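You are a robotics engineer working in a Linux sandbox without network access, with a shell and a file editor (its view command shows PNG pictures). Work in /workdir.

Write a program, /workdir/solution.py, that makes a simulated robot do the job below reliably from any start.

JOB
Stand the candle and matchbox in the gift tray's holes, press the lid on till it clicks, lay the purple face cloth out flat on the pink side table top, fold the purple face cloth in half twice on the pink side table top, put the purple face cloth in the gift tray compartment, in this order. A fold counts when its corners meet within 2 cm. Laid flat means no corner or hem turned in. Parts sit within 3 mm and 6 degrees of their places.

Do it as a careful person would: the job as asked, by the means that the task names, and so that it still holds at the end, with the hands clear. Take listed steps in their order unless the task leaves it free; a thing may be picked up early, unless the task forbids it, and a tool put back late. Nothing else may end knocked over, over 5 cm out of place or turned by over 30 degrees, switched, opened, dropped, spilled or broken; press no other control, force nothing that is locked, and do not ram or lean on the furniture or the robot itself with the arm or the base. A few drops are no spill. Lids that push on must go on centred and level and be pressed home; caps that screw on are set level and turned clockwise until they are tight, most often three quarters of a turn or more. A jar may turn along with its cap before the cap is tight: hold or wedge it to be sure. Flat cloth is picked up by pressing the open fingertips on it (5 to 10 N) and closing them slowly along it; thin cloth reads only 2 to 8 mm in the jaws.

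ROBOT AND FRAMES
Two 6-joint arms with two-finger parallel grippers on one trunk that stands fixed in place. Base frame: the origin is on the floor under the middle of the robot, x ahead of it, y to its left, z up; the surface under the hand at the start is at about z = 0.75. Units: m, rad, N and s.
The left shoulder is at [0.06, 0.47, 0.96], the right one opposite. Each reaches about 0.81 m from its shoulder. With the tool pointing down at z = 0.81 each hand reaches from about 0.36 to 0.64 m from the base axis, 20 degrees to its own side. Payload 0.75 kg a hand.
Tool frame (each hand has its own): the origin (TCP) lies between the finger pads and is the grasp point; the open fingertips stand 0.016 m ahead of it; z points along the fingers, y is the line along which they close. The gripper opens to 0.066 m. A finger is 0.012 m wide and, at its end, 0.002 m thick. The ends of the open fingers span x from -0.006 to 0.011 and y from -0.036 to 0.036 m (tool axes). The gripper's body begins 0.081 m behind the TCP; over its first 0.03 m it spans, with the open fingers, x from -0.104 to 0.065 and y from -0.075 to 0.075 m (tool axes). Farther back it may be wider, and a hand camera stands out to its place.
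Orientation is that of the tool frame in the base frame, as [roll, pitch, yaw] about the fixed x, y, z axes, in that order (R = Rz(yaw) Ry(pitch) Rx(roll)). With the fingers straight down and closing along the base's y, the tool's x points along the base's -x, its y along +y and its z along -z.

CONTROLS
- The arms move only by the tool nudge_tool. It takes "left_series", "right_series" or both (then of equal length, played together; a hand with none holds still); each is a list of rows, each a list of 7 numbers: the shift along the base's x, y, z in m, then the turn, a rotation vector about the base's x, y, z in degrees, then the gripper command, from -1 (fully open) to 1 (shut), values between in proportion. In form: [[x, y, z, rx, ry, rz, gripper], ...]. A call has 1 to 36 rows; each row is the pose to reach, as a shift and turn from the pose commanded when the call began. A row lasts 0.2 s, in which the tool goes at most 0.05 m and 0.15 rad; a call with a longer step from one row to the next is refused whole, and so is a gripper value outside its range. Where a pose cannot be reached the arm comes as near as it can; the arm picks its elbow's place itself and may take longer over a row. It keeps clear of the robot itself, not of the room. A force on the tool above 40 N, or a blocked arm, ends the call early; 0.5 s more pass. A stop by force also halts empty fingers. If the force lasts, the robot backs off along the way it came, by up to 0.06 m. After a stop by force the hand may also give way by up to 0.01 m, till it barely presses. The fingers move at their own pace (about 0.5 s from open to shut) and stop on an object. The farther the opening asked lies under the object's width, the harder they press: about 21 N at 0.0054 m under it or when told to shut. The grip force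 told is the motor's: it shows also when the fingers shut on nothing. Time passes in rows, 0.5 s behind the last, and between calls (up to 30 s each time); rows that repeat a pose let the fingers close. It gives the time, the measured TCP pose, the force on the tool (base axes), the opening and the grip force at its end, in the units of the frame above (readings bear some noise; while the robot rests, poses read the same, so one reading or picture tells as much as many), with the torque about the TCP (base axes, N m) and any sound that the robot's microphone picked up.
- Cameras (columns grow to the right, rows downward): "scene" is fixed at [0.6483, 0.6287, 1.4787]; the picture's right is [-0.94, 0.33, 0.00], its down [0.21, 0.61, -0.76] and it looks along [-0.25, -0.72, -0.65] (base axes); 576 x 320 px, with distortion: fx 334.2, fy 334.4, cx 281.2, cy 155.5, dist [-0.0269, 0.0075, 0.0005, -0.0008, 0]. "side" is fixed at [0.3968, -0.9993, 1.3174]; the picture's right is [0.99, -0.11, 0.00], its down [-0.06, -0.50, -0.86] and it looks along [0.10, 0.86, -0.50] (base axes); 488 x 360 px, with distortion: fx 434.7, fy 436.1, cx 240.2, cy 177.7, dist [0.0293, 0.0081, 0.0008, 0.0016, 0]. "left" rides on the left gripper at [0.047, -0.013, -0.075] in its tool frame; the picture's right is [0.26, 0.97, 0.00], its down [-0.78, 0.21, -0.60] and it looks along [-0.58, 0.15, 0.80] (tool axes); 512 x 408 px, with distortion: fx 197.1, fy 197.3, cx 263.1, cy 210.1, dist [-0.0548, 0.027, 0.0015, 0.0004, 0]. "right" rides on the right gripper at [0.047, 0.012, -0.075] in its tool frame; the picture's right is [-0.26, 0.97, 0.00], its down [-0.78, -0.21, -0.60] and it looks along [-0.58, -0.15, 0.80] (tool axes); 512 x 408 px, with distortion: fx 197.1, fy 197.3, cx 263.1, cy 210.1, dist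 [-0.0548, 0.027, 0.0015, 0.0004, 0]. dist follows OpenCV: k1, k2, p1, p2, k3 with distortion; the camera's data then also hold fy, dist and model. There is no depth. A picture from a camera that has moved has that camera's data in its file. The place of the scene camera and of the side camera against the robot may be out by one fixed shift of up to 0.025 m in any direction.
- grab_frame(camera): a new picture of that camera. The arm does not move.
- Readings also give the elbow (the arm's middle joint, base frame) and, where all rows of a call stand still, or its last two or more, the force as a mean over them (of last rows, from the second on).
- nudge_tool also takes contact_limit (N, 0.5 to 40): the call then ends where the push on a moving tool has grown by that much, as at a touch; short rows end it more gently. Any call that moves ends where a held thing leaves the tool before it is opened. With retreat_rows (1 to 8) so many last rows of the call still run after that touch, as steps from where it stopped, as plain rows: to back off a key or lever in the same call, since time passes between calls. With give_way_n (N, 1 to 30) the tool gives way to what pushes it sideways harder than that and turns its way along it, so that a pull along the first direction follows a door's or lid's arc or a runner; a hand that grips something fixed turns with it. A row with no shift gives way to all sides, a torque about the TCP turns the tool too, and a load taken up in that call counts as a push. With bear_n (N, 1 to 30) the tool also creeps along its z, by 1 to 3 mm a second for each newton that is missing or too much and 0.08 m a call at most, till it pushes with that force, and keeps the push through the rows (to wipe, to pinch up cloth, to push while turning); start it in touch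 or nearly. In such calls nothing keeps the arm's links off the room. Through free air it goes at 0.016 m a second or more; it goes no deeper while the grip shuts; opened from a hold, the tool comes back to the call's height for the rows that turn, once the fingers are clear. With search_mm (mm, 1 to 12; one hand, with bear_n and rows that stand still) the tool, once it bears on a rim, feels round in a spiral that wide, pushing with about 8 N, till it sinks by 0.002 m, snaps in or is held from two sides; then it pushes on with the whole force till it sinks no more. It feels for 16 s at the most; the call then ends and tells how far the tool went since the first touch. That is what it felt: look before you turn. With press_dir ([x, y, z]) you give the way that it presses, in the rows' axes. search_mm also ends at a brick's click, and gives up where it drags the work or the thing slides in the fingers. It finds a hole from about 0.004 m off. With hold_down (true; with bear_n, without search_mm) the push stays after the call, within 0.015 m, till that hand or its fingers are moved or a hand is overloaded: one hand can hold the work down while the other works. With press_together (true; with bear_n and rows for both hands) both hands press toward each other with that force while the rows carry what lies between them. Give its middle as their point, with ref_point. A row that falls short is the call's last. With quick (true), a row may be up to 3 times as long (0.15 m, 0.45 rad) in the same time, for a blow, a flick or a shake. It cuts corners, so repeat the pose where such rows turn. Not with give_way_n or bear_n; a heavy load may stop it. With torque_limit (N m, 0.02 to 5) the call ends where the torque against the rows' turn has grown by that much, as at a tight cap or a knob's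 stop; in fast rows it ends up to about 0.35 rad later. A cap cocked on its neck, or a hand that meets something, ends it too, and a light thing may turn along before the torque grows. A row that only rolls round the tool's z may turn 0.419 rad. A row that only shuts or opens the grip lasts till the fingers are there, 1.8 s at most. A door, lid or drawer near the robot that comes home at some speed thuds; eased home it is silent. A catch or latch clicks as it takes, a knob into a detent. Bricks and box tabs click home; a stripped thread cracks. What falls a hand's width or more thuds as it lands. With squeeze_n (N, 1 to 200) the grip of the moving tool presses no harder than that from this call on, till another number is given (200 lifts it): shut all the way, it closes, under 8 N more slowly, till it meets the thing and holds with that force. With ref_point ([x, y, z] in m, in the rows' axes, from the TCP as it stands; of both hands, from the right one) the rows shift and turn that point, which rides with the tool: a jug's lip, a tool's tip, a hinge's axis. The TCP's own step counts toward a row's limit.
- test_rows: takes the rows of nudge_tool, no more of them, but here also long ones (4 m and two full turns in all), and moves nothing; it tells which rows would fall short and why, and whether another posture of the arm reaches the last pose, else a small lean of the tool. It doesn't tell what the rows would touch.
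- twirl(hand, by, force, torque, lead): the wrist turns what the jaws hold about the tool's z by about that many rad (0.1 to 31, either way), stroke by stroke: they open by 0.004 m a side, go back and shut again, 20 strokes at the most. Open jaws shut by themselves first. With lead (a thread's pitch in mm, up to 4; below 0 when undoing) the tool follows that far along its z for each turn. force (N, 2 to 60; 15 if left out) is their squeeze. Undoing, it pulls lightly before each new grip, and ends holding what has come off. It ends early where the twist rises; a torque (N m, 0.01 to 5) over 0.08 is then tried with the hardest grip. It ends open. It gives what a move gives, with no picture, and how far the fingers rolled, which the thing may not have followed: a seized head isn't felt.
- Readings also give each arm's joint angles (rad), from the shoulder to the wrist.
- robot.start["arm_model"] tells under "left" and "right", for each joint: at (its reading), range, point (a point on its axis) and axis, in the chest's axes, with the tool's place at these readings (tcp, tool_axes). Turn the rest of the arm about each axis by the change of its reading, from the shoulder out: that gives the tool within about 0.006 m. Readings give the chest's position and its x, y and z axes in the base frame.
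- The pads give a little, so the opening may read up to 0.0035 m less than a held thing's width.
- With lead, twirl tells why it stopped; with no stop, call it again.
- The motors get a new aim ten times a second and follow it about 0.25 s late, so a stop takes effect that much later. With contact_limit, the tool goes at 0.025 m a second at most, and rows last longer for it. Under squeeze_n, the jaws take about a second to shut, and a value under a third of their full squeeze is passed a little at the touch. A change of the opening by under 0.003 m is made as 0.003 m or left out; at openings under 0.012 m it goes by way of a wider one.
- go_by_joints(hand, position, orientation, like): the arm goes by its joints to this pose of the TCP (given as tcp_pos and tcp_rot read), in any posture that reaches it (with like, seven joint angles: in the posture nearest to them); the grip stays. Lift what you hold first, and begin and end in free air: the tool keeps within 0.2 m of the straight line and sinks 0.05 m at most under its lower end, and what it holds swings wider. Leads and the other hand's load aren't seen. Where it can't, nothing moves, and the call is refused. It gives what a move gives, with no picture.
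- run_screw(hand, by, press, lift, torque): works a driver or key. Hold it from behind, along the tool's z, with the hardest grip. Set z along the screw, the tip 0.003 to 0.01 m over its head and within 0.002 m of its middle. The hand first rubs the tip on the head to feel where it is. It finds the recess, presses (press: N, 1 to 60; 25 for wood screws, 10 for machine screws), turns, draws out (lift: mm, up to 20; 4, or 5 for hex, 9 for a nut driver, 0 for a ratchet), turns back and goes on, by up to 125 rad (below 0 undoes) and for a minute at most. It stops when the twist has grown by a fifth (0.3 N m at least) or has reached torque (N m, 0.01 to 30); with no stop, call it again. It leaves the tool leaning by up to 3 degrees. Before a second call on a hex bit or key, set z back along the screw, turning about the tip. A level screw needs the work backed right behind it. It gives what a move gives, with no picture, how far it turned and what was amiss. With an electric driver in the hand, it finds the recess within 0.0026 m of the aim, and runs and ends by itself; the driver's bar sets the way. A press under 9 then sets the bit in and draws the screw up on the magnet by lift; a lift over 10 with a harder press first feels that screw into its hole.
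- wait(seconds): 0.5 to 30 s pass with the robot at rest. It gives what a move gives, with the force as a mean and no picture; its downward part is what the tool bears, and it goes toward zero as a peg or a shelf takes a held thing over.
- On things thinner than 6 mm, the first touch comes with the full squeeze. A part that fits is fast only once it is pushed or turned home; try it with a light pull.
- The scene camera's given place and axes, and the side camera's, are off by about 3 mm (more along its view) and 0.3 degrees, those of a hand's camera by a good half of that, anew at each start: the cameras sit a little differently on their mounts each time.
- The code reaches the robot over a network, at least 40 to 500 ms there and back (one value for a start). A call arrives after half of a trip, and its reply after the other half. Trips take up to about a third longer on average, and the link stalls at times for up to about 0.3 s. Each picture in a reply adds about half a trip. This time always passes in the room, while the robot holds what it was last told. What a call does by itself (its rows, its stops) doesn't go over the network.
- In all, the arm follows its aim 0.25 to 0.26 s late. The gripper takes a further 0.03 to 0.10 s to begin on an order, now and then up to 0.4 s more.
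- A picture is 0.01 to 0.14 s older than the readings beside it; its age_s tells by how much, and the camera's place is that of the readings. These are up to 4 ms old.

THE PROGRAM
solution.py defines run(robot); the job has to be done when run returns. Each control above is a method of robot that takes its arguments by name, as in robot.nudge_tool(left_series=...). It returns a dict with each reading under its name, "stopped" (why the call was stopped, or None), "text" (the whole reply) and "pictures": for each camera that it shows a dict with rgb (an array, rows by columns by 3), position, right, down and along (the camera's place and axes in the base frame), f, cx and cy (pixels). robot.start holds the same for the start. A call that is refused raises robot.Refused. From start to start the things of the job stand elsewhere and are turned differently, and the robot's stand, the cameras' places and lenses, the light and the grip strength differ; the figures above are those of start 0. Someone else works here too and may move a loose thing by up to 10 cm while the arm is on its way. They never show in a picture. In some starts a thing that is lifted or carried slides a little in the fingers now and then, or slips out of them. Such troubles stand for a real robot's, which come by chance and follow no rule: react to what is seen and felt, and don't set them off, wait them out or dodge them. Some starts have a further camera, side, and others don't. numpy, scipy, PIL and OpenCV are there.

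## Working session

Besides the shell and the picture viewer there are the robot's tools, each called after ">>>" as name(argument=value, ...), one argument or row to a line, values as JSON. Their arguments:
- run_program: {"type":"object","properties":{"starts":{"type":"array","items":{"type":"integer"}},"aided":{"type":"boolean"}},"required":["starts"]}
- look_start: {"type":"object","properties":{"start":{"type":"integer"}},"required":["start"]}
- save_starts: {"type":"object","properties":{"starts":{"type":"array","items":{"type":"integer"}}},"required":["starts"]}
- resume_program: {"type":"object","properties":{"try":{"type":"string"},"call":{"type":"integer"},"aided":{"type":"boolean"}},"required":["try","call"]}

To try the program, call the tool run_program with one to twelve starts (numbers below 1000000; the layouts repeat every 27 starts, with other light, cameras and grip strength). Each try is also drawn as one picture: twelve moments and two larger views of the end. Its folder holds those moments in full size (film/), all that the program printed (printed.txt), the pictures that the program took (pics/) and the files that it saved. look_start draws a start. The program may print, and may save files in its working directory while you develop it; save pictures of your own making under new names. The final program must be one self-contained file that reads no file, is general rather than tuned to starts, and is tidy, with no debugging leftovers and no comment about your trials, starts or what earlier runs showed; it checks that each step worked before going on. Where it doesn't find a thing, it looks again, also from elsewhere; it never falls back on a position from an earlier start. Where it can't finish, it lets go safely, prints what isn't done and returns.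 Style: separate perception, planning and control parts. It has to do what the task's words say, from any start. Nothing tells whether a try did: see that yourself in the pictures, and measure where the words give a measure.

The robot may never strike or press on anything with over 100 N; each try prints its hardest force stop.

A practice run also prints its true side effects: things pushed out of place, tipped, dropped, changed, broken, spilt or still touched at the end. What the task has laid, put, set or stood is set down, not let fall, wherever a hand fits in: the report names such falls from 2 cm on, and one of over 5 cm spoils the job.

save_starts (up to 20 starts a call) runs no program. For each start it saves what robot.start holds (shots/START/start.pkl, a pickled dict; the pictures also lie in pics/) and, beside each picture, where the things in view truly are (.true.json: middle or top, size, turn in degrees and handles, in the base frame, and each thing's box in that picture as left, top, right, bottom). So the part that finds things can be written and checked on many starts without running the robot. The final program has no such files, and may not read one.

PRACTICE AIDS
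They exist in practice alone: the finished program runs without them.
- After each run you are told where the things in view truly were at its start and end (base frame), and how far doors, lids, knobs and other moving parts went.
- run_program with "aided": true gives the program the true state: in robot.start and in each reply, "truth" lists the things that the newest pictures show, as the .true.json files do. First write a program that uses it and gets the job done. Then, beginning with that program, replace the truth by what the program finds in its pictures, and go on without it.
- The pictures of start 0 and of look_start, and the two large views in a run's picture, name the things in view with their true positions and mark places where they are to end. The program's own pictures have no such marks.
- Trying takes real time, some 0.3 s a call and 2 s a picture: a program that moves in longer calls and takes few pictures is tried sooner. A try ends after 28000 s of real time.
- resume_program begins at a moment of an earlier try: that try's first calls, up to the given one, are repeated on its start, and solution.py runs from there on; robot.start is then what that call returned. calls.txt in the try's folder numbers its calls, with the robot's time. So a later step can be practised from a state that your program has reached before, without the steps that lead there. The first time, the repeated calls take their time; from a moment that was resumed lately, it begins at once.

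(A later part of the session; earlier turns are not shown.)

```bash
cd /workdir; cat dev/src/22_parts*; cat dev/droplib.py dev/e20.py dev/dlib.py dev/t74.py dev/t75.py
```

```text
class Solid:
    """A convex part about its middle: its shape and its colours. One without contrasts goes by any edge."""

    name, size, corners, is_round = "", None, None, True
    contrast = inner_contrast = None

    def colours(self, view, plain):
        """Masks of the colour that gives the part away, and of all that it may show."""
        raise NotImplementedError

    def hull(self, view, pose):
        """The corners that make up the silhouette, in their order."""
        corners = carry(pose, self.corners)
        return corners[cv2.convexHull(view.project(corners).astype(np.float32), returnPoints=False)[:, 0]]

    def silhouette(self, view, pose):
        return view.region(self.hull(view, pose))

    def inner_edges(self, eye):
        """Points on the border of the telling colour inside the silhouette, with their outward directions."""
        return np.zeros((2, 0, 3))

    def edges(self, view, pose):
        """Points, tangents and outward directions of edges, and which of them lie inside the silhouette."""
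        hull = self.hull(view, pose)
        runs = np.roll(hull, -1, axis=0) - hull
        counts = np.maximum(1, np.linalg.norm(view.project(hull + runs) - view.project(hull), axis=1) // 2.5).astype(int)
        shares = np.concatenate([(np.arange(count) + 0.5) / count for count in counts])[:, None]
        hull, runs = np.repeat(hull, counts, axis=0), np.repeat(runs, counts, axis=0)
        points = hull + shares * runs
        inner, outwards = self.inner_edges(carry(invert(pose), view.pose[:3, 3]))
        return (np.r_[points, carry(pose, inner)], np.r_[unit(runs), np.cross(UP, outwards) @ pose[:3, :3].T],
                np.r_[unit(points - pose[:3, 3]), outwards @ pose[:3, :3].T], np.arange(len(points) + len(inner)) >= len(points))

    def lowest(self, pose):
        return carry(pose, self.corners)[:, 2].min()

    def standing(self):
        """The rotations in which it may stand, in steps."""
        return [turn(UP * yaw) for yaw in ([0] if self.is_round else np.radians(np.arange(0, 180, 12)))]

    def fallen(self):
        """The rotations in which it may lie or lean, in steps."""
        return [turn(UP * yaw) @ turn(axis * tilt) for axis in np.eye(3)[:1 if self.is_round else 2]
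                for tilt in np.radians([22, 42, 65, 90]) for yaw in np.radians(np.arange(0, 360, 15))]

    def misfit(self, view, pose):
        """How much of the silhouette shows another colour than it should, as a share."""
        return 0.0

    def sunk(self, depth):
        """What shows of the part when its foot is that deep in a hole."""
        rest = copy(self)
        rest.corners = np.maximum(self.corners, [-1, -1, depth - self.size[2] / 2])
        return rest

    def resting(self, xy, rotation, height=0.0):
        """The pose in which the part, so turned, rests at a height over the table."""
        return frame(rotation, at_height(xy, height - self.lowest(frame(rotation))))


def circle(radius, z):
    return np.c_[radius * heading(np.linspace(0, 2 * np.pi, 72, endpoint=False)).T, np.full(72, z)]


class Candle(Solid):
    name, size = "candle", np.array([0.056, 0.056, 0.052])
    contrast, inner_contrast = (0.5, 1.0, 0.0, 0.0), (0.3, -1.0, 0.0, 0.0)
    corners = np.r_[circle(0.0276, -0.026), circle(0.028, 0.0127), circle(0.0261, 0.026)]
    bore, wax_top = 0.0248, 0.0178

    def colours(self, view, plain):
        return view.wax, ~plain & ~view.card

    def inner_edges(self, eye):
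        """The border of the wax as seen through the tin's mouth."""
        levels, rings = (self.wax_top, self.size[2] / 2), []
        for z, other in (levels, levels[::-1]):
            ring = circle(self.bore, z)
            through = eye + (ring - eye) * (other - eye[2]) / (z - eye[2])
            rings.append(ring[(np.hypot(*through[:, :2].T) < self.bore) & (eye[2] > levels[1])])
        ring = np.concatenate(rings)
        return ring, unit(ring * [1, 1, 0])

    def misfit(self, view, pose):
        border = carry(pose, self.inner_edges(carry(invert(pose), view.pose[:3, 3]))[0])
        wax = np.zeros(view.wax.shape, np.uint8)
        if len(border):
            cv2.fillConvexPoly(wax, cv2.convexHull(np.int32(np.round(view.project(border)))), 1)
        shown = self.silhouette(view, pose) & ~view.hidden
        return np.sum((wax != view.wax) & shown) / (1 + shown.sum())


class Lid(Solid):
    name, size = "lid", np.array([0.058, 0.058, 0.016])
    contrast = inner_contrast = (0.0, 1.0, 0.0, 0.0)
    corners = np.r_[circle(0.0284, -0.008), circle(0.0288, 0.0073)]

    def colours(self, view, plain):
        return view.gold, view.yellow & ~plain


class Matchbox(Solid):
    name, size, is_round = "matchbox", np.array([0.053, 0.015, 0.037]), False
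    corners = np.r_[np.c_[rectangle([1, 1]), [-1] * 4], np.c_[rectangle([1, 1]), [1] * 4]] * size / 2

    def colours(self, view, plain):
        return view.card, ~plain & ~view.gold & ~view.wax

    def inner_edges(self, eye):
        """Where the dark top meets the pale end that faces the eye."""
        out = np.array([np.sign(eye[0]), 0, 0])
        across = np.linspace(-0.8, 0.8, 16 * int(abs(eye[0]) > 0.6 * self.size[0]))
        return (out + UP + np.outer(across, [0, 1, 0])) * self.size / 2, np.tile(out, (len(across), 1))


CANDLE, MATCHBOX, LID = Candle(), Matchbox(), Lid()


class Sighting:
    """Evidence for one part in one view."""

    def __init__(self, view, solid, world):
        self.view, self.solid, self.world = copy(view), solid, world
        plain = view.pink | view.purple | (view.yellow & ~view.gold & world.tray_mask(view, 0.002))
        self.marks, own = solid.colours(view, plain)
        self.votes = np.float32(np.where(own, 1, -1) * ~view.hidden)
        if solid.contrast is None:
            self.view.hidden = np.zeros_like(view.hidden)

    def slide(self, pose, reach):
        """Shift a pose, level, to where its silhouette best covers the part's colours. Also gives a score."""
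        view = self.view
        outline = view.project(self.solid.hull(view, pose))
        middle = view.project(pose[:3, 3])
        scale = view.focal[0] / np.linalg.norm(pose[:3, 3] - view.pose[:3, 3])
        band, reach = int(0.003 * scale) + 2, int(reach * scale) + 1
        low = np.floor(outline.min(axis=0)) - band
        size = np.minimum(outline.max(axis=0) - low, 500).astype(int) + band + 2
        inside = cv2.fillConvexPoly(np.zeros(size[::-1], np.uint8), np.int32(16 * (outline - low)), 1, shift=4) > 0
        kernel = np.float32(np.where(inside, 1, -1) * grown(inside, band))
        patch = cv2.warpAffine(self.votes, np.c_[np.eye(2), reach - low], tuple(map(int, size + 2 * reach)))
        _, score, _, best = cv2.minMaxLoc(cv2.matchTemplate(patch, kernel, cv2.TM_CCORR))
        place = view.ground(middle + best - reach, pose[2, 3] - TABLE_Z)[0]
        return frame(pose[:3, :3], place), score / np.abs(kernel).sum()

    def refine(self, pose, spread, radii, axes=np.eye(3)):
        """Move the part's edges onto those of the picture; spread says how far it may shift along and turn about some axes.

        Returns the pose and the share of its visible edges that lie on one.
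        """
        view, solid, start, stiffness = self.view, self.solid, pose, np.kron(np.eye(2), axes) / spread
        prior = stiffness @ stiffness.T
        for radius in radii:
            edges = solid.edges(view, pose)
            points, tangents, outwards, inner = (values[view.sees(edges[0])] for values in edges)
            if len(points) < 12:
                return pose, 0.0
            normals = view.normals(points, tangents, outwards)
            contrast = solid.contrast and np.where(inner[:, None], solid.inner_contrast, solid.contrast)
            pixels, found = view.find_edges(points, normals, radius, contrast)
            if solid.contrast:
                found &= np.where(inner, sample(self.marks, pixels - 2 * normals) > 0.5,
                                  sample(self.votes, pixels + 2.5 * normals) < 0)
            local = carry(invert(pose), points)
            for _ in range(3):
                points = carry(pose, local)
                errors = np.sum((view.project(points) - pixels) * normals, axis=1)
                slopes = view.slopes(points, normals)
                jacobian = np.c_[slopes, np.cross(points - pose[:3, 3], slopes)]
                weighted = jacobian.T * found * robust_weights(errors, 0.7 * radius) / 1.5 ** 2
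                pull = weighted @ errors + prior @ twist_between(start, pose)
                pose = twisted(pose, -np.linalg.solve(weighted @ jacobian + prior, pull))
        return pose, np.mean(found & (np.abs(errors) < 1.2))

    def track(self, pose, reach, least=0.45):
        """The part's pose if it stands within reach of where it did, else None."""
        pose, score = self.slide(pose, reach)
        spin = 1e-4 if self.solid.is_round else 0.15
        pose, share = self.refine(pose, [0.005, 0.005, 1e-4, 1e-4, 1e-4, spin], (6, 4, 3, 2))
        return pose if score > 0.4 and share > least else None

    def in_jaws(self, pose, tool):
        """The pose of a held part, which can only have slid and swung between the pads."""
        spread = [0.003, 0.0003, 0.003, 0.005, 0.06, 0.005]
        best, share = self.refine(pose, spread, (3, 2), tool[:3, :3])
        for x, z, swing in product((-0.004, 0, 0.004), (0, 0.004, 0.008), (-0.2, 0, 0.2)) if share < 0.7 else []:
            moved = tool @ frame(turn([0, swing, 0]), (x, 0, z)) @ invert(tool) @ pose
            other, other_share = self.refine(moved, spread, (6, 3, 2), tool[:3, :3])
            if other_share > share + 0.15:
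                best, share = other, other_share - 0.15
        return best

    def at_rest(self, xy, rotation):
        """The pose in which the part, so turned, rests on the table or the tray at a point of the plan."""
        corners = self.solid.corners @ rotation.T
        return frame(rotation, at_height(xy, np.max(self.world.floor(xy[:2] + 0.85 * corners[:, :2]) - corners[:, 2])))

    def spots(self, mask, least):
        """Where the largest patches of a mask lie, if on the working part of the table."""
        middles = [np.argwhere(blob).mean(axis=0)[::-1] for blob in blobs(mask & self.view.table, least)[:8]]
        spots = self.view.ground(middles, 0.75 * self.solid.size[2]) if middles else np.zeros((0, 3))
        return spots[self.world.is_work_area(spots)]

    def search(self):
        """The pose of the part if it stands anywhere in the picture, else None."""
        options = [self.slide(self.at_rest(spot, rotation), 0.025)
                   for spot in self.spots(self.marks & (self.votes != 0), 12) for rotation in self.solid.standing()]
        pose, score = max(options, key=lambda option: option[1], default=(None, 0))
        return self.track(self.at_rest(pose[:3, 3], pose[:3, :3]), 0.003) if score > 0.55 else None

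    def search_fallen(self, spots=None):
        """The pose of the part, however it lies near some spots or anywhere in the picture, else None."""
        view, solid, options, best = self.view, self.solid, [], (0.7, None)
        if spots is None:
            smooth = cv2.GaussianBlur(self.votes, (0, 0), 4)
            spots = self.spots(grown(smooth > np.maximum(0.1, cv2.dilate(smooth, np.ones((31, 31))) - 0.1), 2), 1)
        for spot, rotation in product(spots, solid.standing() + solid.fallen()):
            pose = frame(rotation, spot)
            for reach in (0.03, 0.008, 0.004):
                pose, score = self.slide(self.at_rest(pose[:3, 3], rotation), reach)
            options.append((score - solid.misfit(view, pose), pose))
        for _, pose in sorted(options, key=lambda option: -option[0])[:12]:
            pose, share = self.refine(pose, [0.005, 0.005, 0.002, 0.1, 0.1, 0.1], (5, 3, 2))
            score = self.slide(pose, 0)[1] - solid.misfit(view, pose) + share / 2
            best = max(best, (score, pose), key=lambda option: option[0])
        self.score = best[0]
        if best[1] is None or tilt_of(best[1]) > 0.15:
            return best[1]
        return self.at_rest(best[1][:3, 3], turn(UP * bearing(best[1][:, 0])))
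DROP = dict(armed=None, rng=np.random.default_rng(START_HINT) if 'START_HINT' in globals() else None)
_plain_nudge = Hands._nudge
def _dropping_nudge(s, series, **options):
    """practice only: open the jaws in mid-carry"""
    job = DROP['armed']
    if job and list(series) == ['right'] and len(series['right']) > 5:
        DROP['armed'] = None; rows = [list(r) for r in series['right']]; solid, kind, part = job
        P = part[:3, 3] + np.array(rows)[:, :3]; edge = (np.abs(carry(invert(s.world.tray), P)[:, :2]) - TRAY_HALF).max(axis=1)
        rng = DROP['rng']
        if kind == 'edge': k = int(np.argmin(np.abs(edge - rng.uniform(-0.005, 0.015))))
        elif kind == 'end': k = len(rows) - int(rng.integers(2, 4))
        else: k = int(rng.integers(2, len(rows) - 1))
        rows = rows[:k + 3]
        for r in rows[k + 1:]: r[6] = -1.0
        note('R DROP', solid.name, kind, k, len(series['right']))
        _plain_nudge(s, {'right': rows}); _plain_nudge(s, {'right': [[0, 0, 0.03, 0, 0, 0, -1.0]]})
        reply = _plain_nudge(s, {'right': [[0, 0, 0, 0, 0, 0, 1.0]] * 3}); reply['stopped'] = 'dropped'
        return reply
    return _plain_nudge(s, series, **options)
Hands._nudge = _dropping_nudge
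def run(robot):
    hands = Hands(robot, World(robot.start)); get_bearings(hands); w = hands.world; rng = DROP['rng'] = np.random.default_rng(START)
    parts = PartWork(hands); parts.take_stock(); out = []
    for solid in (CANDLE, MATCHBOX, LID):
        for again in range(3):
            try:
                if not (parts.pick_up(solid) or parts.pick_up(solid)): break
            except Unfinished: break
            DROP['armed'] = (solid, ['edge', 'any', 'end'][(START + again) % 3], w.tool('right') @ parts.held)
            fit = FITS[solid]; parts.carry_over(solid, solid.resting(w.in_tray(fit.place), parts.aligned(solid), fit.rim + 0.014))
            lost = w.tip('right'); parts.release(FULL_OPENING); views = [hands.look_at('right', at_height(lost), 0.37)]
            t = truth(solid.name); note('R landed', t['tilt'], mm(tr_rel(solid.name)[0]))
            for distance, lean in ((0.25, 0.0), (0.18, 0.2)): views.append(hands.look_at('right', np.array(t['centre']), distance, lean))
            out.append(dict(name=solid.name, truth=dict(_TRUTH), tray=w.tray, table=w.table, lost=lost,
                views=[dict(rgb=cv2.imencode('.png', v.rgb)[1], pose=v.pose, focal=v.focal, centre=v.centre, dist=v.distortion, hidden=np.packbits(v.hidden)) for v in views]))
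            _pk.dump(out, open('drops.pkl', 'wb')); parts.poses[solid] = frame(origin=t['centre'])
            if t['tilt'] > 6: break
    withdraw(hands)
exec(open('/workdir/dev/lib.py').read())
class FakeWorld(World):
    def __init__(s,d):
        s.state=np.zeros(36); s.hole_level=TRAY_FLOOR; s.state[s.TABLE]=np.r_[d['table'][:2,3],bearing(d['table'][:,0])]; s.state[s.TRAY]=np.r_[d['tray'][:2,3],bearing(d['tray'][:,0])]
SOL={s.name:s for s in (CANDLE,MATCHBOX,LID)}
def drops(pat='032*'):
    out=[]
    for f in sorted(glob.glob(f'/workdir/runs/{pat}/drops.pkl')):
        for i,d in enumerate(pickle.load(open(f,'rb'))):
            d['id']=f.split('/')[-2].split('start')[1]+'.%d'%i; d['solid']=SOL[d['name']]
            d['t']=next(t for n,t in d['truth'].items() if {'candle':'tin candle','matchbox':'matchbox','lid':'gold tin lid'}[d['name']] in n); out.append(d)
    return out
def views_of(d):
    w=FakeWorld(d); V=unpack(d['views'])
    for v in V: v.table=v.region(w.table_outline(0.012))
    return w,V
exec(open('/workdir/dev/dlib.py').read())
def rotations(solid):
    axes=np.eye(3)[:1 if solid.is_round else 2]
    R=solid.standing()+[turn(UP*yaw)@turn(a*t) for a in axes for t in np.radians([22,42,65,90]) for yaw in np.radians(np.arange(0,360,15))]
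    return R+([turn([np.pi,0,0])] if solid is CANDLE else [])
def dropped(s,xy,R):
    pts=s.solid.corners@R.T
    return frame(R,at_height(xy,np.max(s.world.floor(xy[:2]+0.85*pts[:,:2])-pts[:,2])))
def waxfit(s,pose):
    if s.solid is not CANDLE: return 0
    ring=s.solid.inner_edges(carry(invert(pose),s.view.pose[:3,3]))[0]
    sil=s.solid.silhouette(s.view,pose); wax=np.zeros(sil.shape,np.uint8)
    if len(ring)>2: cv2.fillConvexPoly(wax,cv2.convexHull(np.int32(np.round(s.view.project(carry(pose,ring))))),1)
    return -np.mean(((wax>0)!=s.marks)[sil&(s.votes!=0)])
def gsearch(s,spot,K=12):
    out=[]
    for R in rotations(s.solid):
        pose=frame(R,spot)
        for reach in (0.03,0.008,0.004):
            pose,score=s.slide(dropped(s,pose[:3,3],R),reach)
        out.append((score,pose))
    out.sort(key=lambda o:-o[0]); res=[]
    if s.solid is CANDLE: out=sorted([(sc+waxfit(s,p),p) for sc,p in out[:70]],key=lambda o:-o[0])
    for score,pose in out[:K]:
        p,share=s.refine(pose,[0.005,0.005,0.002,0.1,0.1,0.1],(5,3,2))
        res.append((s.slide(p,0.0)[1]+waxfit(s,p)+0.5*share,p,share,score))
    return max(res,key=lambda r:r[0])
if __name__=='__main__':
  T=[]; rng=np.random.default_rng(0); k=int(sys.argv[1])
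  for d in sorted(drops(),key=lambda d:(d['t']['tilt']<=6,d['name'])):
    w,V=views_of(d); v=V[k]; s=Sighting(v,d['solid'],w); c=np.array(d['t']['centre']); t0=time.time()
    tot,p,share,score=gsearch(s,c+rng.normal(0,0.008,3)*[1,1,0]); 
    print(d['id'],d['name'],'tilt',d['t']['tilt'],'est %3.0f'%np.degrees(np.arccos(np.clip(p[2,2],-1,1))),np.round((p[:3,3]-c)*1e3),'score %.2f share %.2f tot %.2f  %.1fs'%(score,share,tot,time.time()-t0))
    if d['t']['tilt']<=6: continue
    im=bgr(v,2); draw(im,v.project(d['solid'].edges(v,p)[0]),(0,255,0),2,dots=True); draw(im,v.project(carry(p,[[0,0,0],[0,0,0.04]])),(0,0,255),2)
    im=crop(im,2*v.project(c),[70,95,120][k]); im=cv2.resize(im,(200,200),interpolation=cv2.INTER_AREA)
    cv2.putText(im,'%s %d'%(d['id'],d['t']['tilt']),(2,12),0,0.45,(255,255,255),1); T.append(im)
  while len(T)%8: T.append(T[0]*0)
  cv2.imwrite('/workdir/dev/m.png',np.vstack([np.hstack(T[i:i+8]) for i in range(0,len(T),8)]))
exec(open('/workdir/dev/dlib.py').read())
k=int(sys.argv[1]); import multiprocessing as mp
def one(d):
    w,V=views_of(d); v=V[k]; s=Sighting(v,d['solid'],w); c=np.array(d['t']['centre']); t0=time.time()
    f=lambda p:'   None         ' if p is None else '%3.0f %-13s'%(np.degrees(tilt_of(p)),str(np.round((p[:3,3]-c)*1e3).astype(int).tolist()).replace(' ',''))
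    st=s.search(); p=s.search_fallen(); sc=s.score; t1=time.time()-t0
    m=grown(v.region(at_height(c[:2]+0.045*heading(np.linspace(0,6.28,12)).T,c[2]-0.75)),3); v.hidden=v.hidden|m
    s=Sighting(v,d['solid'],w); q=s.search_fallen()
    return '%-6s %-8s %3d | stand %s | fallen %s %.2f %.1fs | absent %s %.2f'%(d['id'],d['name'],d['t']['tilt'],f(st),f(p),sc,t1,f(q),s.score)
cv2.setNumThreads(1)
print('\n'.join(mp.Pool(6).map(one,sorted(drops(),key=lambda d:(d['t']['tilt']<=6,d['name'])))))
```

```bash
cd /workdir; cat dev/src/20_view*
```

```text
# ======================================================================================
# Perception
# ======================================================================================

# Colours are held as log(red / green), log(blue / green), log(brightness) and the amount of yellow.
# An edge is known by the way in which these change outwards.
PINK = np.array([0.30, 0.05])
RIM_EDGE = np.array([0.0, 0.0, 0.0, -1.0])
FOOT_EDGE = np.array([0.0, 1.0, 0.0, 0.0])
TABLE_EDGE = np.array([-1.0, 0.0, 0.0, 0.0])
FINGER_EDGE = np.array([0.0, 0.0, 0.5, 0.0])


def camera_pose(picture):
    axes = np.transpose([picture["right"], picture["down"], picture["along"]])
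    return frame(Rotation.from_matrix(axes).as_matrix(), picture["position"])


def grown(mask, radius):
    disc = cv2.getStructuringElement(cv2.MORPH_ELLIPSE, (2 * radius + 1,) * 2)
    return cv2.dilate(mask.astype(np.uint8), disc) > 0


def shrunk(mask, radius):
    return ~grown(~mask, radius)


def blobs(mask, least):
    """Connected regions of at least that many pixels, the largest first."""
    count, labels, stats, _ = cv2.connectedComponentsWithStats(mask.astype(np.uint8))
    areas = stats[:, cv2.CC_STAT_AREA]
    return [labels == k for k in sorted(range(1, count), key=lambda k: -areas[k]) if areas[k] >= least]


def sample(image, uv, outside=None):
    mode = dict(mode="nearest") if outside is None else dict(mode="constant", cval=outside)
    return map_coordinates(image, [uv[..., 1], uv[..., 0]], order=1, output=np.float32, **mode)


class View:
    """A picture with its camera: projection, colour classes and edge search."""

    def __init__(self, picture):
        self.rgb = np.asarray(picture["rgb"])
        self.pose = camera_pose(picture)
        self.focal = np.array([picture["f"], picture.get("fy", picture["f"])])
        self.centre = np.array([picture["cx"], picture["cy"]])
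        self.distortion = np.array(picture.get("dist", np.zeros(5)), float)
        self.hidden = self.covered = self.table = np.zeros(self.rgb.shape[:2], bool)
        red, green, blue = cv2.split(cv2.GaussianBlur(self.rgb.astype(np.float32), (0, 0), 0.7) + 6)
        self.colour = np.array([np.log(red / green), np.log(blue / green), np.log((red + green + blue) / 3)])
        tint, warmth = np.tensordot([[1, 1.3], [1, -1]], self.colour[:2] - PINK[:, None, None], 1)
        table = (np.abs(tint) < 0.15) & (np.abs(warmth) < 0.38) & (red > 90)
        if table.mean() > 0.03:
            self.colour[:2] += (PINK - np.median(self.colour[:2, table], axis=1))[:, None, None]
            self.colour[2] -= np.median(self.colour[2, table])
        else:
            self.colour[2] -= np.log(160)
        redness, blueness, light = self.colour
        self.colour = np.array([redness, blueness, light, (PINK[1] - blueness) * np.exp(light)], np.float32)
        self.dark = light < -1.2
        self.pink = (np.hypot(redness - PINK[0], blueness - PINK[1]) < 0.115) & (light > -0.95)
        self.yellow = (blueness < -0.2) & (redness > 0) & (light > -1.5)
        self.gold = (blueness < -0.5) & (redness > 0)
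        self.wax = (np.hypot(redness - 0.07, blueness - 0.13) < 0.085) & ~self.dark
        brown = (redness > 0.17) & (np.abs(blueness + 0.1) < 0.12) & (light < -0.6) & ~self.pink
        self.card = brown | (redness < -0.1)
        self.purple = (blueness - redness > 0.0) & (blueness > 0.2) & (redness > 0.04)

    def project(self, points):
        local = carry(invert(self.pose), points)
        x, y = np.moveaxis(local[..., :2] / np.maximum(local[..., 2:], 1e-3), -1, 0)
        k1, k2, p1, p2, k3 = self.distortion
        r2 = np.minimum(x * x + y * y, 3.5)
        radial = 1 + r2 * (k1 + r2 * (k2 + r2 * k3))
        bent = np.stack([x * radial + 2 * p1 * x * y + p2 * (r2 + 2 * x * x),
                         y * radial + 2 * p2 * x * y + p1 * (r2 + 2 * y * y)], axis=-1)
        return np.clip(bent * self.focal + self.centre, -5000, 5000)

    def ground(self, uv, height=0.0):
        """Where the rays through these pixels meet a level plane over the table."""
        matrix = np.array([[self.focal[0], 0, self.centre[0]], [0, self.focal[1], self.centre[1]], [0, 0, 1]])
        flat = cv2.undistortPointsIter(np.asarray(uv, float).reshape(-1, 1, 2), matrix, self.distortion,
                                       None, None, (cv2.TERM_CRITERIA_COUNT, 20, 0))[:, 0]
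        rays = np.c_[flat, np.ones(len(flat))] @ self.pose[:3, :3].T
        return self.pose[:3, 3] + rays * (TABLE_Z + height - self.pose[2, 3]) / np.minimum(rays[:, 2:], -1e-3)

    def sees(self, points):
        return sample(self.hidden, self.project(points), outside=1) < 0.5

    def region(self, outline):
        """Mask of the pixels inside a closed outline in space."""
        ends = np.roll(outline, -1, axis=0)
        dense = np.concatenate([np.linspace(a, b, 24, endpoint=False) for a, b in zip(outline, ends)])
        mask = np.zeros(self.hidden.shape, np.uint8)
        return cv2.fillPoly(mask, [np.round(self.project(dense)).astype(np.int32)], 1) > 0

    def slopes(self, points, normals):
        """How far each point's image moves along its normal, per metre along x, y and z."""
        moved = self.project(points[:, None] + 1e-5 * np.eye(3)) - self.project(points)[:, None]
        return np.einsum("nkj,nj->nk", moved, normals) / 1e-5

    def normals(self, points, tangents, outwards):
        """Image normals of edges, pointing to the given side."""
        uv = self.project(points)
        along = unit(self.project(points + 1e-4 * tangents) - uv)
        normals = np.c_[along[:, 1], -along[:, 0]]
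        return normals * np.sign(np.sum((self.project(points + 1e-4 * outwards) - uv) * normals, axis=1))[:, None]

    def find_edges(self, points, normals, radius, contrast):
        """The strongest colour step near each point, along its normal, and whether there is one.

        Only steps of the given contrast count, or with None any.
        """
        steps = np.arange(-radius - 2.5, radius + 2.6, 0.5)
        uv = self.project(points)
        lines = uv[:, None] + steps[None, :, None] * normals[:, None]
        across = np.c_[normals[:, 1], -normals[:, 0]][:, None]
        profiles = np.array([sum(sample(channel, lines + k * across) for k in (-1.2, 0, 1.2)) / 3
                             for channel in self.colour])
        change = 2 * gaussian_filter1d(profiles, 1.6, axis=2, order=1, mode="nearest")
        if contrast is None:
            strength = np.linalg.norm(change[:3] * [[[1]], [[1]], [[0.4]]], axis=0)
        else:
            strength = np.einsum("knm,nk->nm", change, np.broadcast_to(contrast, (len(points), 4)))
        strength[sample(self.hidden, lines, outside=1) > 0] = 0
        rank = strength * np.exp(-0.5 * (steps / (1.5 * radius)) ** 2)
        best = 4 + np.argmax(rank[:, 4:-4], axis=1)
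        before, peak, after = (strength[np.arange(len(best)), best + k] for k in (-1, 0, 1))
        found = (peak > 0.03) & (np.minimum(before, after) > 0) & (peak > 0.97 * np.maximum(before, after))
        offset = steps[best] + 0.5 * np.clip(0.5 * (before - after) / (before - 2 * peak + after - 1e-9), -1, 1)
        return uv + offset[:, None] * normals, found


def robust_weights(errors, scale):
    return 1 / (1 + (errors / scale) ** 2) ** 2


def finger_outlines(opening):
    return [FINGER_OUTLINE * [1, sign, 1] + [0, sign * opening / 2, 0] for sign in (1, -1)]


def finger_mask(view, mount, opening):
    """Pixels that the hand's own fingers may cover."""
    pose, view.pose = view.pose, mount
    mask = np.zeros(view.hidden.shape, np.uint8)
    for outline in finger_outlines(opening):
        outer, inner, outer_back, inner_back = view.project(outline)
        far = [outer + 900 * unit(outer_back - outer), inner + 900 * unit(inner_back - inner)]
        cv2.fillPoly(mask, [np.round([inner, outer] + far).astype(np.int32)], 1)
    view.pose = pose
    below = np.arange(len(mask))[:, None] > outer[1] - 12
    return grown((mask > 0) | (view.dark & below & grown(mask, 40)), 3)


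def fit_mount(picture, mount, opening):
    """The camera's pose in the tool frame, corrected by where it sees the fingers."""
    view = View(picture)
    points, tangents, outwards = [], [], []
    for outline in finger_outlines(opening):
        for a, b, count in ((0, 2, 12), (0, 1, 4), (1, 3, 12)):
            points += list(outline[a] + np.linspace(0.2, 0.75, count)[:, None] * (outline[b] - outline[a]))
            tangents += [outline[b] - outline[a]] * count
        outwards += list(points[len(outwards):] - outline.mean(axis=0))
    points, tangents, outwards = np.array(points), np.array(tangents), np.array(outwards)
    view.colour[2] = 2 * np.exp(view.colour[2])
    shift = np.zeros(3)
    for radius in (14, 14, 7, 3, 2):
        view.pose = shifted(mount, shift)
        normals = view.normals(points, tangents, outwards)
        edges, found = view.find_edges(points, normals, radius, FINGER_EDGE)
        for _ in range(3):
            view.pose = shifted(mount, shift)
            errors = np.sum((view.project(points) - edges) * normals, axis=1)
            slopes = -view.slopes(points, normals)
            weighted = slopes.T * found * robust_weights(errors, radius / 1.5)
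            prior = np.eye(3) / 0.002 ** 2
            shift = shift - np.linalg.solve(weighted @ slopes + prior, weighted @ errors + prior @ shift)
    return shifted(mount, shift)


def find_rectangle(views, inside, half, height, yaws):
    """Rough x, y and yaw of a rectangle from masks of its colour in several views."""
    cell = 0.008
    xs, ys = np.arange(-0.1, 1.3, cell), np.arange(-1.1, 1.1, cell)
    grid = at_height(np.stack(np.meshgrid(xs, ys, indexing="ij"), axis=-1), height)
    votes = np.zeros(grid.shape[:2], np.float32)
    for view, mask in zip(views, inside):
        known = ~view.hidden & ~view.dark
        votes += sample(np.where(mask, 1.0, -1.0) * known, view.project(grid), outside=0)
    votes = np.clip(votes, -1, 1)
    reach = np.arange(-np.ceil(np.hypot(*half) / cell) - 4, np.ceil(np.hypot(*half) / cell) + 5) * cell
    offsets = np.stack(np.meshgrid(reach, reach, indexing="ij"), axis=-1)
    best = (-np.inf, None)
    for yaw in yaws:
        beyond = np.max(np.abs(offsets @ turn(UP * yaw)[:2, :2]) - half, axis=-1)
        kernel = np.where(beyond < 0, 1.0, np.where(beyond < 0.03, -1.0, 0.0)) * (beyond > -0.06)
        score = cv2.filter2D(votes, -1, kernel.astype(np.float32), borderType=cv2.BORDER_CONSTANT)
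        i, j = np.unravel_index(np.argmax(score), score.shape)
        best = max(best, (score[i, j] / np.abs(kernel).sum(), (xs[i], ys[j], yaw)), key=lambda b: b[0])
    return np.array(best[1]) if best[0] > 0.25 else None


class World:
    """Kalman filter over both arms' joint errors and the places of the table and the tray.

    An arm's error is a fixed offset per joint, a sag that grows with each joint's load, and
    some play that is forgotten as the joints move.
    """

    ARM = {"left": np.arange(0, 15), "right": np.arange(15, 30)}
    TABLE, TRAY = np.arange(30, 33), np.arange(33, 36)
    OFFSET_SD = np.array([0.015, 0.015, 0.015, 0.05, 0.04, 0.06])
    SAG_SD = np.array([0.008, 0.008, 0.006])
    PLAY_SD = np.array([0.0022, 0.0025, 0.003, 0.004, 0.004, 0.004])

    def __init__(self, start):
        chest = frame(np.transpose(start["chest axes"]), start["chest position"])
        self.linkage = {side: Linkage(start["arm_model"][side], chest) for side in SIDES}
        self.state, self.covariance, self.hole_level = np.zeros(36), np.eye(36), TRAY_FLOOR
        self.angles, self.reading, self.opening, self.told_mount, self.mount = {}, {}, {}, {}, {}
        for side in SIDES:
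            index = self.ARM[side]
            self.covariance[index, index] = np.r_[self.OFFSET_SD, self.SAG_SD, self.PLAY_SD] ** 2
        self.take_readings(start)
        for side in SIDES:
            self._assume_small_tip_error(side)
            picture = start["pictures"][side]
            self.told_mount[side] = invert(self.reading[side]) @ camera_pose(picture)
            self.mount[side] = fit_mount(picture, self.told_mount[side], self.opening[side])

    def _assume_small_tip_error(self, side):
        effect = np.zeros((3, 36))
        effect[:, self.ARM[side]] = self._corrected(side, self.angles[side], self.reading[side])[1][:3]
        spread = effect @ self.covariance @ effect.T + 0.006 ** 2 * np.eye(3)
        self.covariance -= self.covariance @ effect.T @ np.linalg.solve(spread, effect @ self.covariance)

    def _corrected(self, side, angles, reading):
        """True tool pose for a reading, and how it depends on the arm's part of the state."""
        linkage = self.linkage[side]
        told, jacobian, joints = linkage.forward(angles)
        wrist_load = np.clip(jacobian[2, 4] / 0.03, -1, 1)
        sag = np.zeros((6, 3))
        sag[[1, 2, 4], [0, 1, 2]] = jacobian[2, 1] / 0.4, jacobian[2, 2] / 0.3, wrist_load
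        basis = np.c_[np.eye(6), sag, np.eye(6)]
        true = linkage.forward(angles + basis @ self.state[self.ARM[side]])[0]
        return true @ invert(told) @ reading, jacobian @ basis

    def take_readings(self, reply):
        for side in SIDES:
            angles = np.array(reply[side + "_joint angles"])[self.linkage[side].real]
            moved = np.abs(angles - self.angles.get(side, angles))
            kept = np.exp(-moved / 0.25) * np.where(moved > 0.0015, 0.85, 0.99)
            play = self.ARM[side][9:]
            self.state[play] *= kept
            self.covariance[play] *= kept[:, None]
            self.covariance[:, play] *= kept
            self.covariance[play, play] += (1 - kept ** 2) * self.PLAY_SD ** 2
            self.angles[side] = angles
            rotation = Rotation.from_euler("xyz", reply[side + "_tcp_rot"]).as_matrix()
            self.reading[side] = frame(rotation, reply[side + "_tcp_pos"])
            self.opening[side] = reply[side + "_width"]

    def tool(self, side):
        return self._corrected(side, self.angles[side], self.reading[side])[0]

    def tip(self, side):
        return carry(self.tool(side), FINGERTIP)

    def felt_height(self, side, height, doubt=0.002):
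        """Correct an arm by the height over the table at which its fingers bear on something."""
        tool, effect = self._corrected(side, self.angles[side], self.reading[side])
        lowest = min(carry(tool, FINGER_END), key=lambda point: point[2])
        slope = np.zeros(36)
        slope[self.ARM[side]] = np.r_[UP, np.cross(lowest - tool[:3, 3], UP)] @ effect
        error, spread = lowest[2] - TABLE_Z - height, slope @ self.covariance @ slope + doubt ** 2
        if abs(error) < 0.012:
            gain = self.covariance @ slope / spread
            self.state -= gain * error
            self.covariance -= spread * np.outer(gain, gain)
        return error

    def reading_for(self, side, pose, angles):
        """What the arm will read when it truly is at a pose, and its joint angles there."""
        angles = self.linkage[side].inverse(pose, angles)
        return invert(self._corrected(side, angles, pose)[0] @ invert(pose)) @ pose, angles

    @property
    def table(self):
        return on_table(*self.state[self.TABLE])

    @property
    def tray(self):
        return on_table(*self.state[self.TRAY])

    def in_tray(self, xy, height=0.0):
        return carry(self.tray, np.r_[xy, height])

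    def table_outline(self, inset=0.0, height=0.0):
        return carry(self.table, np.c_[rectangle(TABLE_HALF - inset), np.full(4, height)])

    def floor(self, points):
        """The height over the table of what a thing would lie on at points of the plan."""
        local = carry(invert(self.tray), at_height(points))[..., :2]
        inside = [np.linalg.norm(local - ROUND_HOLE, axis=-1) < HOLE_RADIUS]
        inside += [np.all(np.abs(local - middle) < half, axis=-1)
                   for middle, half in ((SLOT, SLOT_HALF), (COMPARTMENT, COMPARTMENT_HALF), (0, TRAY_HALF))]
        return np.select(inside, [self.hole_level, TRAY_FLOOR, TRAY_FLOOR, TRAY_HEIGHT])[()]

    def is_work_area(self, points):
        """Which points lie on the part of the table where the loose parts may be."""
        x, y, _ = carry(invert(self.table), points).T
        return (np.abs(x) < TABLE_HALF[0]) & (-TABLE_HALF[1] < y) & (y < 0.2) & ~self.is_cluttered(at_height(points))

    def is_cluttered(self, points):
        """Which points lie among the ornaments, in the wall or in the robot's platform."""
        x, y, z = carry(invert(self.table), points).T
        tops = [(points[:, 0] < PLATFORM[0]) * PLATFORM[1]]
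        tops += [(x > from_x) * (y > from_y) * top for from_x, from_y, top in CLUTTER]
        return np.maximum(z, 0) < np.max(tops, axis=0)

    def is_free(self, points):
        """Whether points keep clear of the packed tray and of all that is not part of the job."""
        u, v, z = carry(invert(self.tray), points).T
        over_tray = (np.abs(u) < TRAY_HALF[0] + 0.008) & (np.abs(v) < TRAY_HALF[1] + 0.008)
        over_tray &= np.maximum(np.abs(u), np.abs(v - COMPARTMENT[1])) > COMPARTMENT_HALF - 0.008
        in_tray = over_tray & (z < np.where(v < ROUND_HOLE[1] + 0.04, 0.07, TRAY_HEIGHT + 0.006))
        return not np.any(in_tray | self.is_cluttered(points))

    def tray_mask(self, view, margin=0.0):
        base = rectangle(TRAY_HALF + margin)
        foot, top = (carry(self.tray, np.c_[base, np.full(4, z)]) for z in (0, TRAY_HEIGHT))
        walls = [np.array([foot[k - 1], foot[k], top[k], top[k - 1]]) for k in range(4)]
        return np.any([view.region(face) for face in [top] + walls], axis=0)

    def guess(self, index, place):
        self.state[index] = place
        self.covariance[index], self.covariance[:, index] = 0, 0
        self.covariance[index, index] = np.array([0.025, 0.025, 0.05]) ** 2

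    def find_table(self, views):
        place = find_rectangle(views, [v.pink | v.yellow | v.purple for v in views], TABLE_HALF, 0.0,
                               np.radians([-6, -3, 0, 3, 6]))
        if place is not None:
            self.guess(self.TABLE, place)
        return place is not None

    def find_tray(self, views):
        over = [v.yellow & v.region(self.table_outline(-0.03)) for v in views]
        place = find_rectangle(views, over, TRAY_HALF, TRAY_HEIGHT / 2, np.radians(np.arange(-90, 90, 5)))
        if place is not None:
            self.guess(self.TRAY, place)
        return place is not None

    def orient_tray(self, view):
        """Turn the tray's frame so that its slot lies where the picture shows one."""
        along = np.linspace(-0.018, 0.018, 7)
        line = np.c_[np.full(7, SLOT[0]), SLOT[1] + along, np.full(7, TRAY_HEIGHT)]
        darkness = []
        for flip in ([1, 1, 1], [-1, -1, 1]):
            inside, beside = (carry(self.tray, (line + [dx, 0, 0]) * flip) for dx in (0, 0.025))
            seen = view.sees(inside).all() and view.sees(beside).all()
            light = [sample(view.colour[2], view.project(points)).mean() for points in (beside, inside)]
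            darkness.append(light[0] - light[1] if seen else 0.0)
        if max(darkness) > 0.2 and darkness[1] > darkness[0]:
            self.state[self.TRAY[2]] = wrap(self.state[self.TRAY[2]] + np.pi)
        return max(darkness) > 0.2

    def _edges(self, camera):
        """Points on the outlines of the tray and of the table near it, as a camera sees them.

        Each comes with its tangent and outward direction and the number of its edge, the tray's from 4 on.
        """
        rows = []
        for first, pose, half, spacing in ((0, self.table, TABLE_HALF, 0.01), (4, self.tray, TRAY_HALF, 0.005)):
            eye, corners = carry(invert(pose), camera[:3, 3]), rectangle(half)
            for k, (a, b) in enumerate(zip(corners, np.roll(corners, -1, axis=0))):
                along = unit(b - a)
                out = np.array([along[1], -along[0]])
                outside = (eye[:2] - a) @ out / eye[2]
                if first and 0.02 < outside < 0.25:
                    continue
                distances = np.arange(0.01, np.linalg.norm(b - a) - 0.008, spacing)[:, None]
                points = carry(pose, np.r_[a, TRAY_HEIGHT * (first and outside < 0.1)] + distances * np.r_[along, 0])
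                rows += [np.r_[point, pose[:3, :2] @ along, pose[:3, :2] @ out, first + k] for point in points]
        rows = np.array(rows)
        rows = rows[np.abs(carry(invert(self.table), rows[:, :3] - self.tray[:3, 3] + self.table[:3, 3])[:, 1]) < 0.6]
        return rows[:, :3], rows[:, 3:6], rows[:, 6:9], rows[:, 9].astype(int)

    def hand_view(self, side, picture):
        """A hand's picture as a view, placed by what is known so far."""
        view = View(picture)
        self.reading[side] = view.pose @ invert(self.told_mount[side])
        view.side, view.angles, view.reading = side, self.angles[side], self.reading[side]
        view.hidden = finger_mask(view, self.mount[side], self.opening[side])
        view.pose = self.tool(side) @ self.mount[side]
        view.table = view.region(self.table_outline(0.012))
        return view

    def _match_edges(self, view, radius):
        """Pair the outlines with a view's edges. Returns a function that gives their normal equations."""
        edges = self._edges(view.pose)
        free = view.sees(edges[0]) & (sample(view.covered | grown(view.purple, 3), view.project(edges[0])) < 0.5)
        points, tangents, outwards, edge = (values[free] for values in edges)
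        on_tray, normals = edge >= 4, view.normals(points, tangents, outwards)
        contrast = np.where(points[:, 2:] > TABLE_Z + 0.01, RIM_EDGE, np.where(on_tray[:, None], FOOT_EDGE, TABLE_EDGE))
        pixels, found = view.find_edges(points, normals, radius, contrast)
        inside, outside = (sample(view.pink, pixels + step * normals) > 0.5 for step in (-2.5, 2.5))
        found &= np.where(on_tray, sample(view.yellow, pixels - 2.5 * normals) > 0.5, inside & ~outside)
        variance = 0.4 ** 2 + np.bincount(edge, found, 8)[edge] * np.where(on_tray, 0.08, 0.25) ** 2 + (radius / 8) ** 2
        local = np.where(on_tray[:, None], carry(invert(self.tray), points), carry(invert(self.table), points))

        def equations():
            tool, effect = self._corrected(view.side, view.angles, view.reading)
            view.pose = tool @ self.mount[view.side]
            now = np.where(on_tray[:, None], carry(self.tray, local), carry(self.table, local))
            errors, slopes = np.sum((view.project(now) - pixels) * normals, axis=1), view.slopes(now, normals)
            jacobian = np.zeros((len(now), 36))
            jacobian[:, self.ARM[view.side]] = -np.c_[slopes, np.cross(now - tool[:3, 3], slopes)] @ effect
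            for chosen, index in ((on_tray, self.TRAY), (~on_tray, self.TABLE)):
                spin = np.cross(now - at_height(self.state[index[:2]]), slopes)[:, 2]
                jacobian[:, index] = np.c_[slopes[:, :2], spin] * chosen[:, None]
            good = found & (np.abs(errors) < 1.3)
            view.tray_match, view.table_match = (good[chosen].mean() if chosen.sum() > 25 else 1.0
                                                 for chosen in (on_tray, ~on_tray))
            weighted = jacobian.T * found * robust_weights(errors, 0.6 * radius) / variance
            return np.c_[weighted @ jacobian, weighted @ errors]

        return equations

    def _without_play(self, system, side):
        """A view's normal equations when the play in its joints is a matter of that view alone."""
        play = self.ARM[side][9:]
        system = system - system[:, play] @ np.linalg.solve(system[np.ix_(play, play)] + np.diag(self.PLAY_SD ** -2), system[play])
        system[play], system[:, play] = 0, 0
        return system

    def register(self, views, radii=(9, 5, 3, 2)):
        """Correct the state, and so the views' poses, by the edges in views from the hands.

        Each view's tray_match then tells what share of the tray's visible outline is where expected.
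        """
        prior_state, prior = self.state.copy(), np.linalg.inv(self.covariance)
        for radius in radii:
            for view in views:
                view.pose = self._corrected(view.side, view.angles, view.reading)[0] @ self.mount[view.side]
            matches = [self._match_edges(view, radius) for view in views]
            for _ in range(3):
                systems = [match() for match in matches]
                if len(views) > 1:
                    systems = [self._without_play(system, view.side) for system, view in zip(systems, views)]
                system = np.c_[prior, prior @ (self.state - prior_state)] + sum(systems)
                self.state -= np.linalg.solve(system[:, :-1], system[:, -1])
        self.covariance = np.linalg.inv(system[:, :-1])
        self.covariance[self.TRAY, self.TRAY] += np.array([2e-4, 2e-4, 1e-3]) ** 2

    def calibrate(self, views):
        """A first fit to several views at once, from far off. Tells whether they agree with it."""
        self.register(views, (32, 32, 24, 16, 12, 8, 5, 4))
        return min(view.tray_match for view in views) > 0.3

    def refind_tray(self, view, overview):
        """Look anew for a tray that does not match a hand's view. Nothing changes unless it then does."""
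        before = self.state.copy(), self.covariance.copy(), view.pose
        if self.find_tray([view, overview]):
            yaw = self.TRAY[2]
            self.state[yaw] = before[0][yaw] + wrap(self.state[yaw] - before[0][yaw], np.pi)
            self.register([view], (32, 24, 16, 9, 5, 3, 2))
        if not 0.6 < view.tray_match < 1:
            self.state, self.covariance, view.pose = before
```

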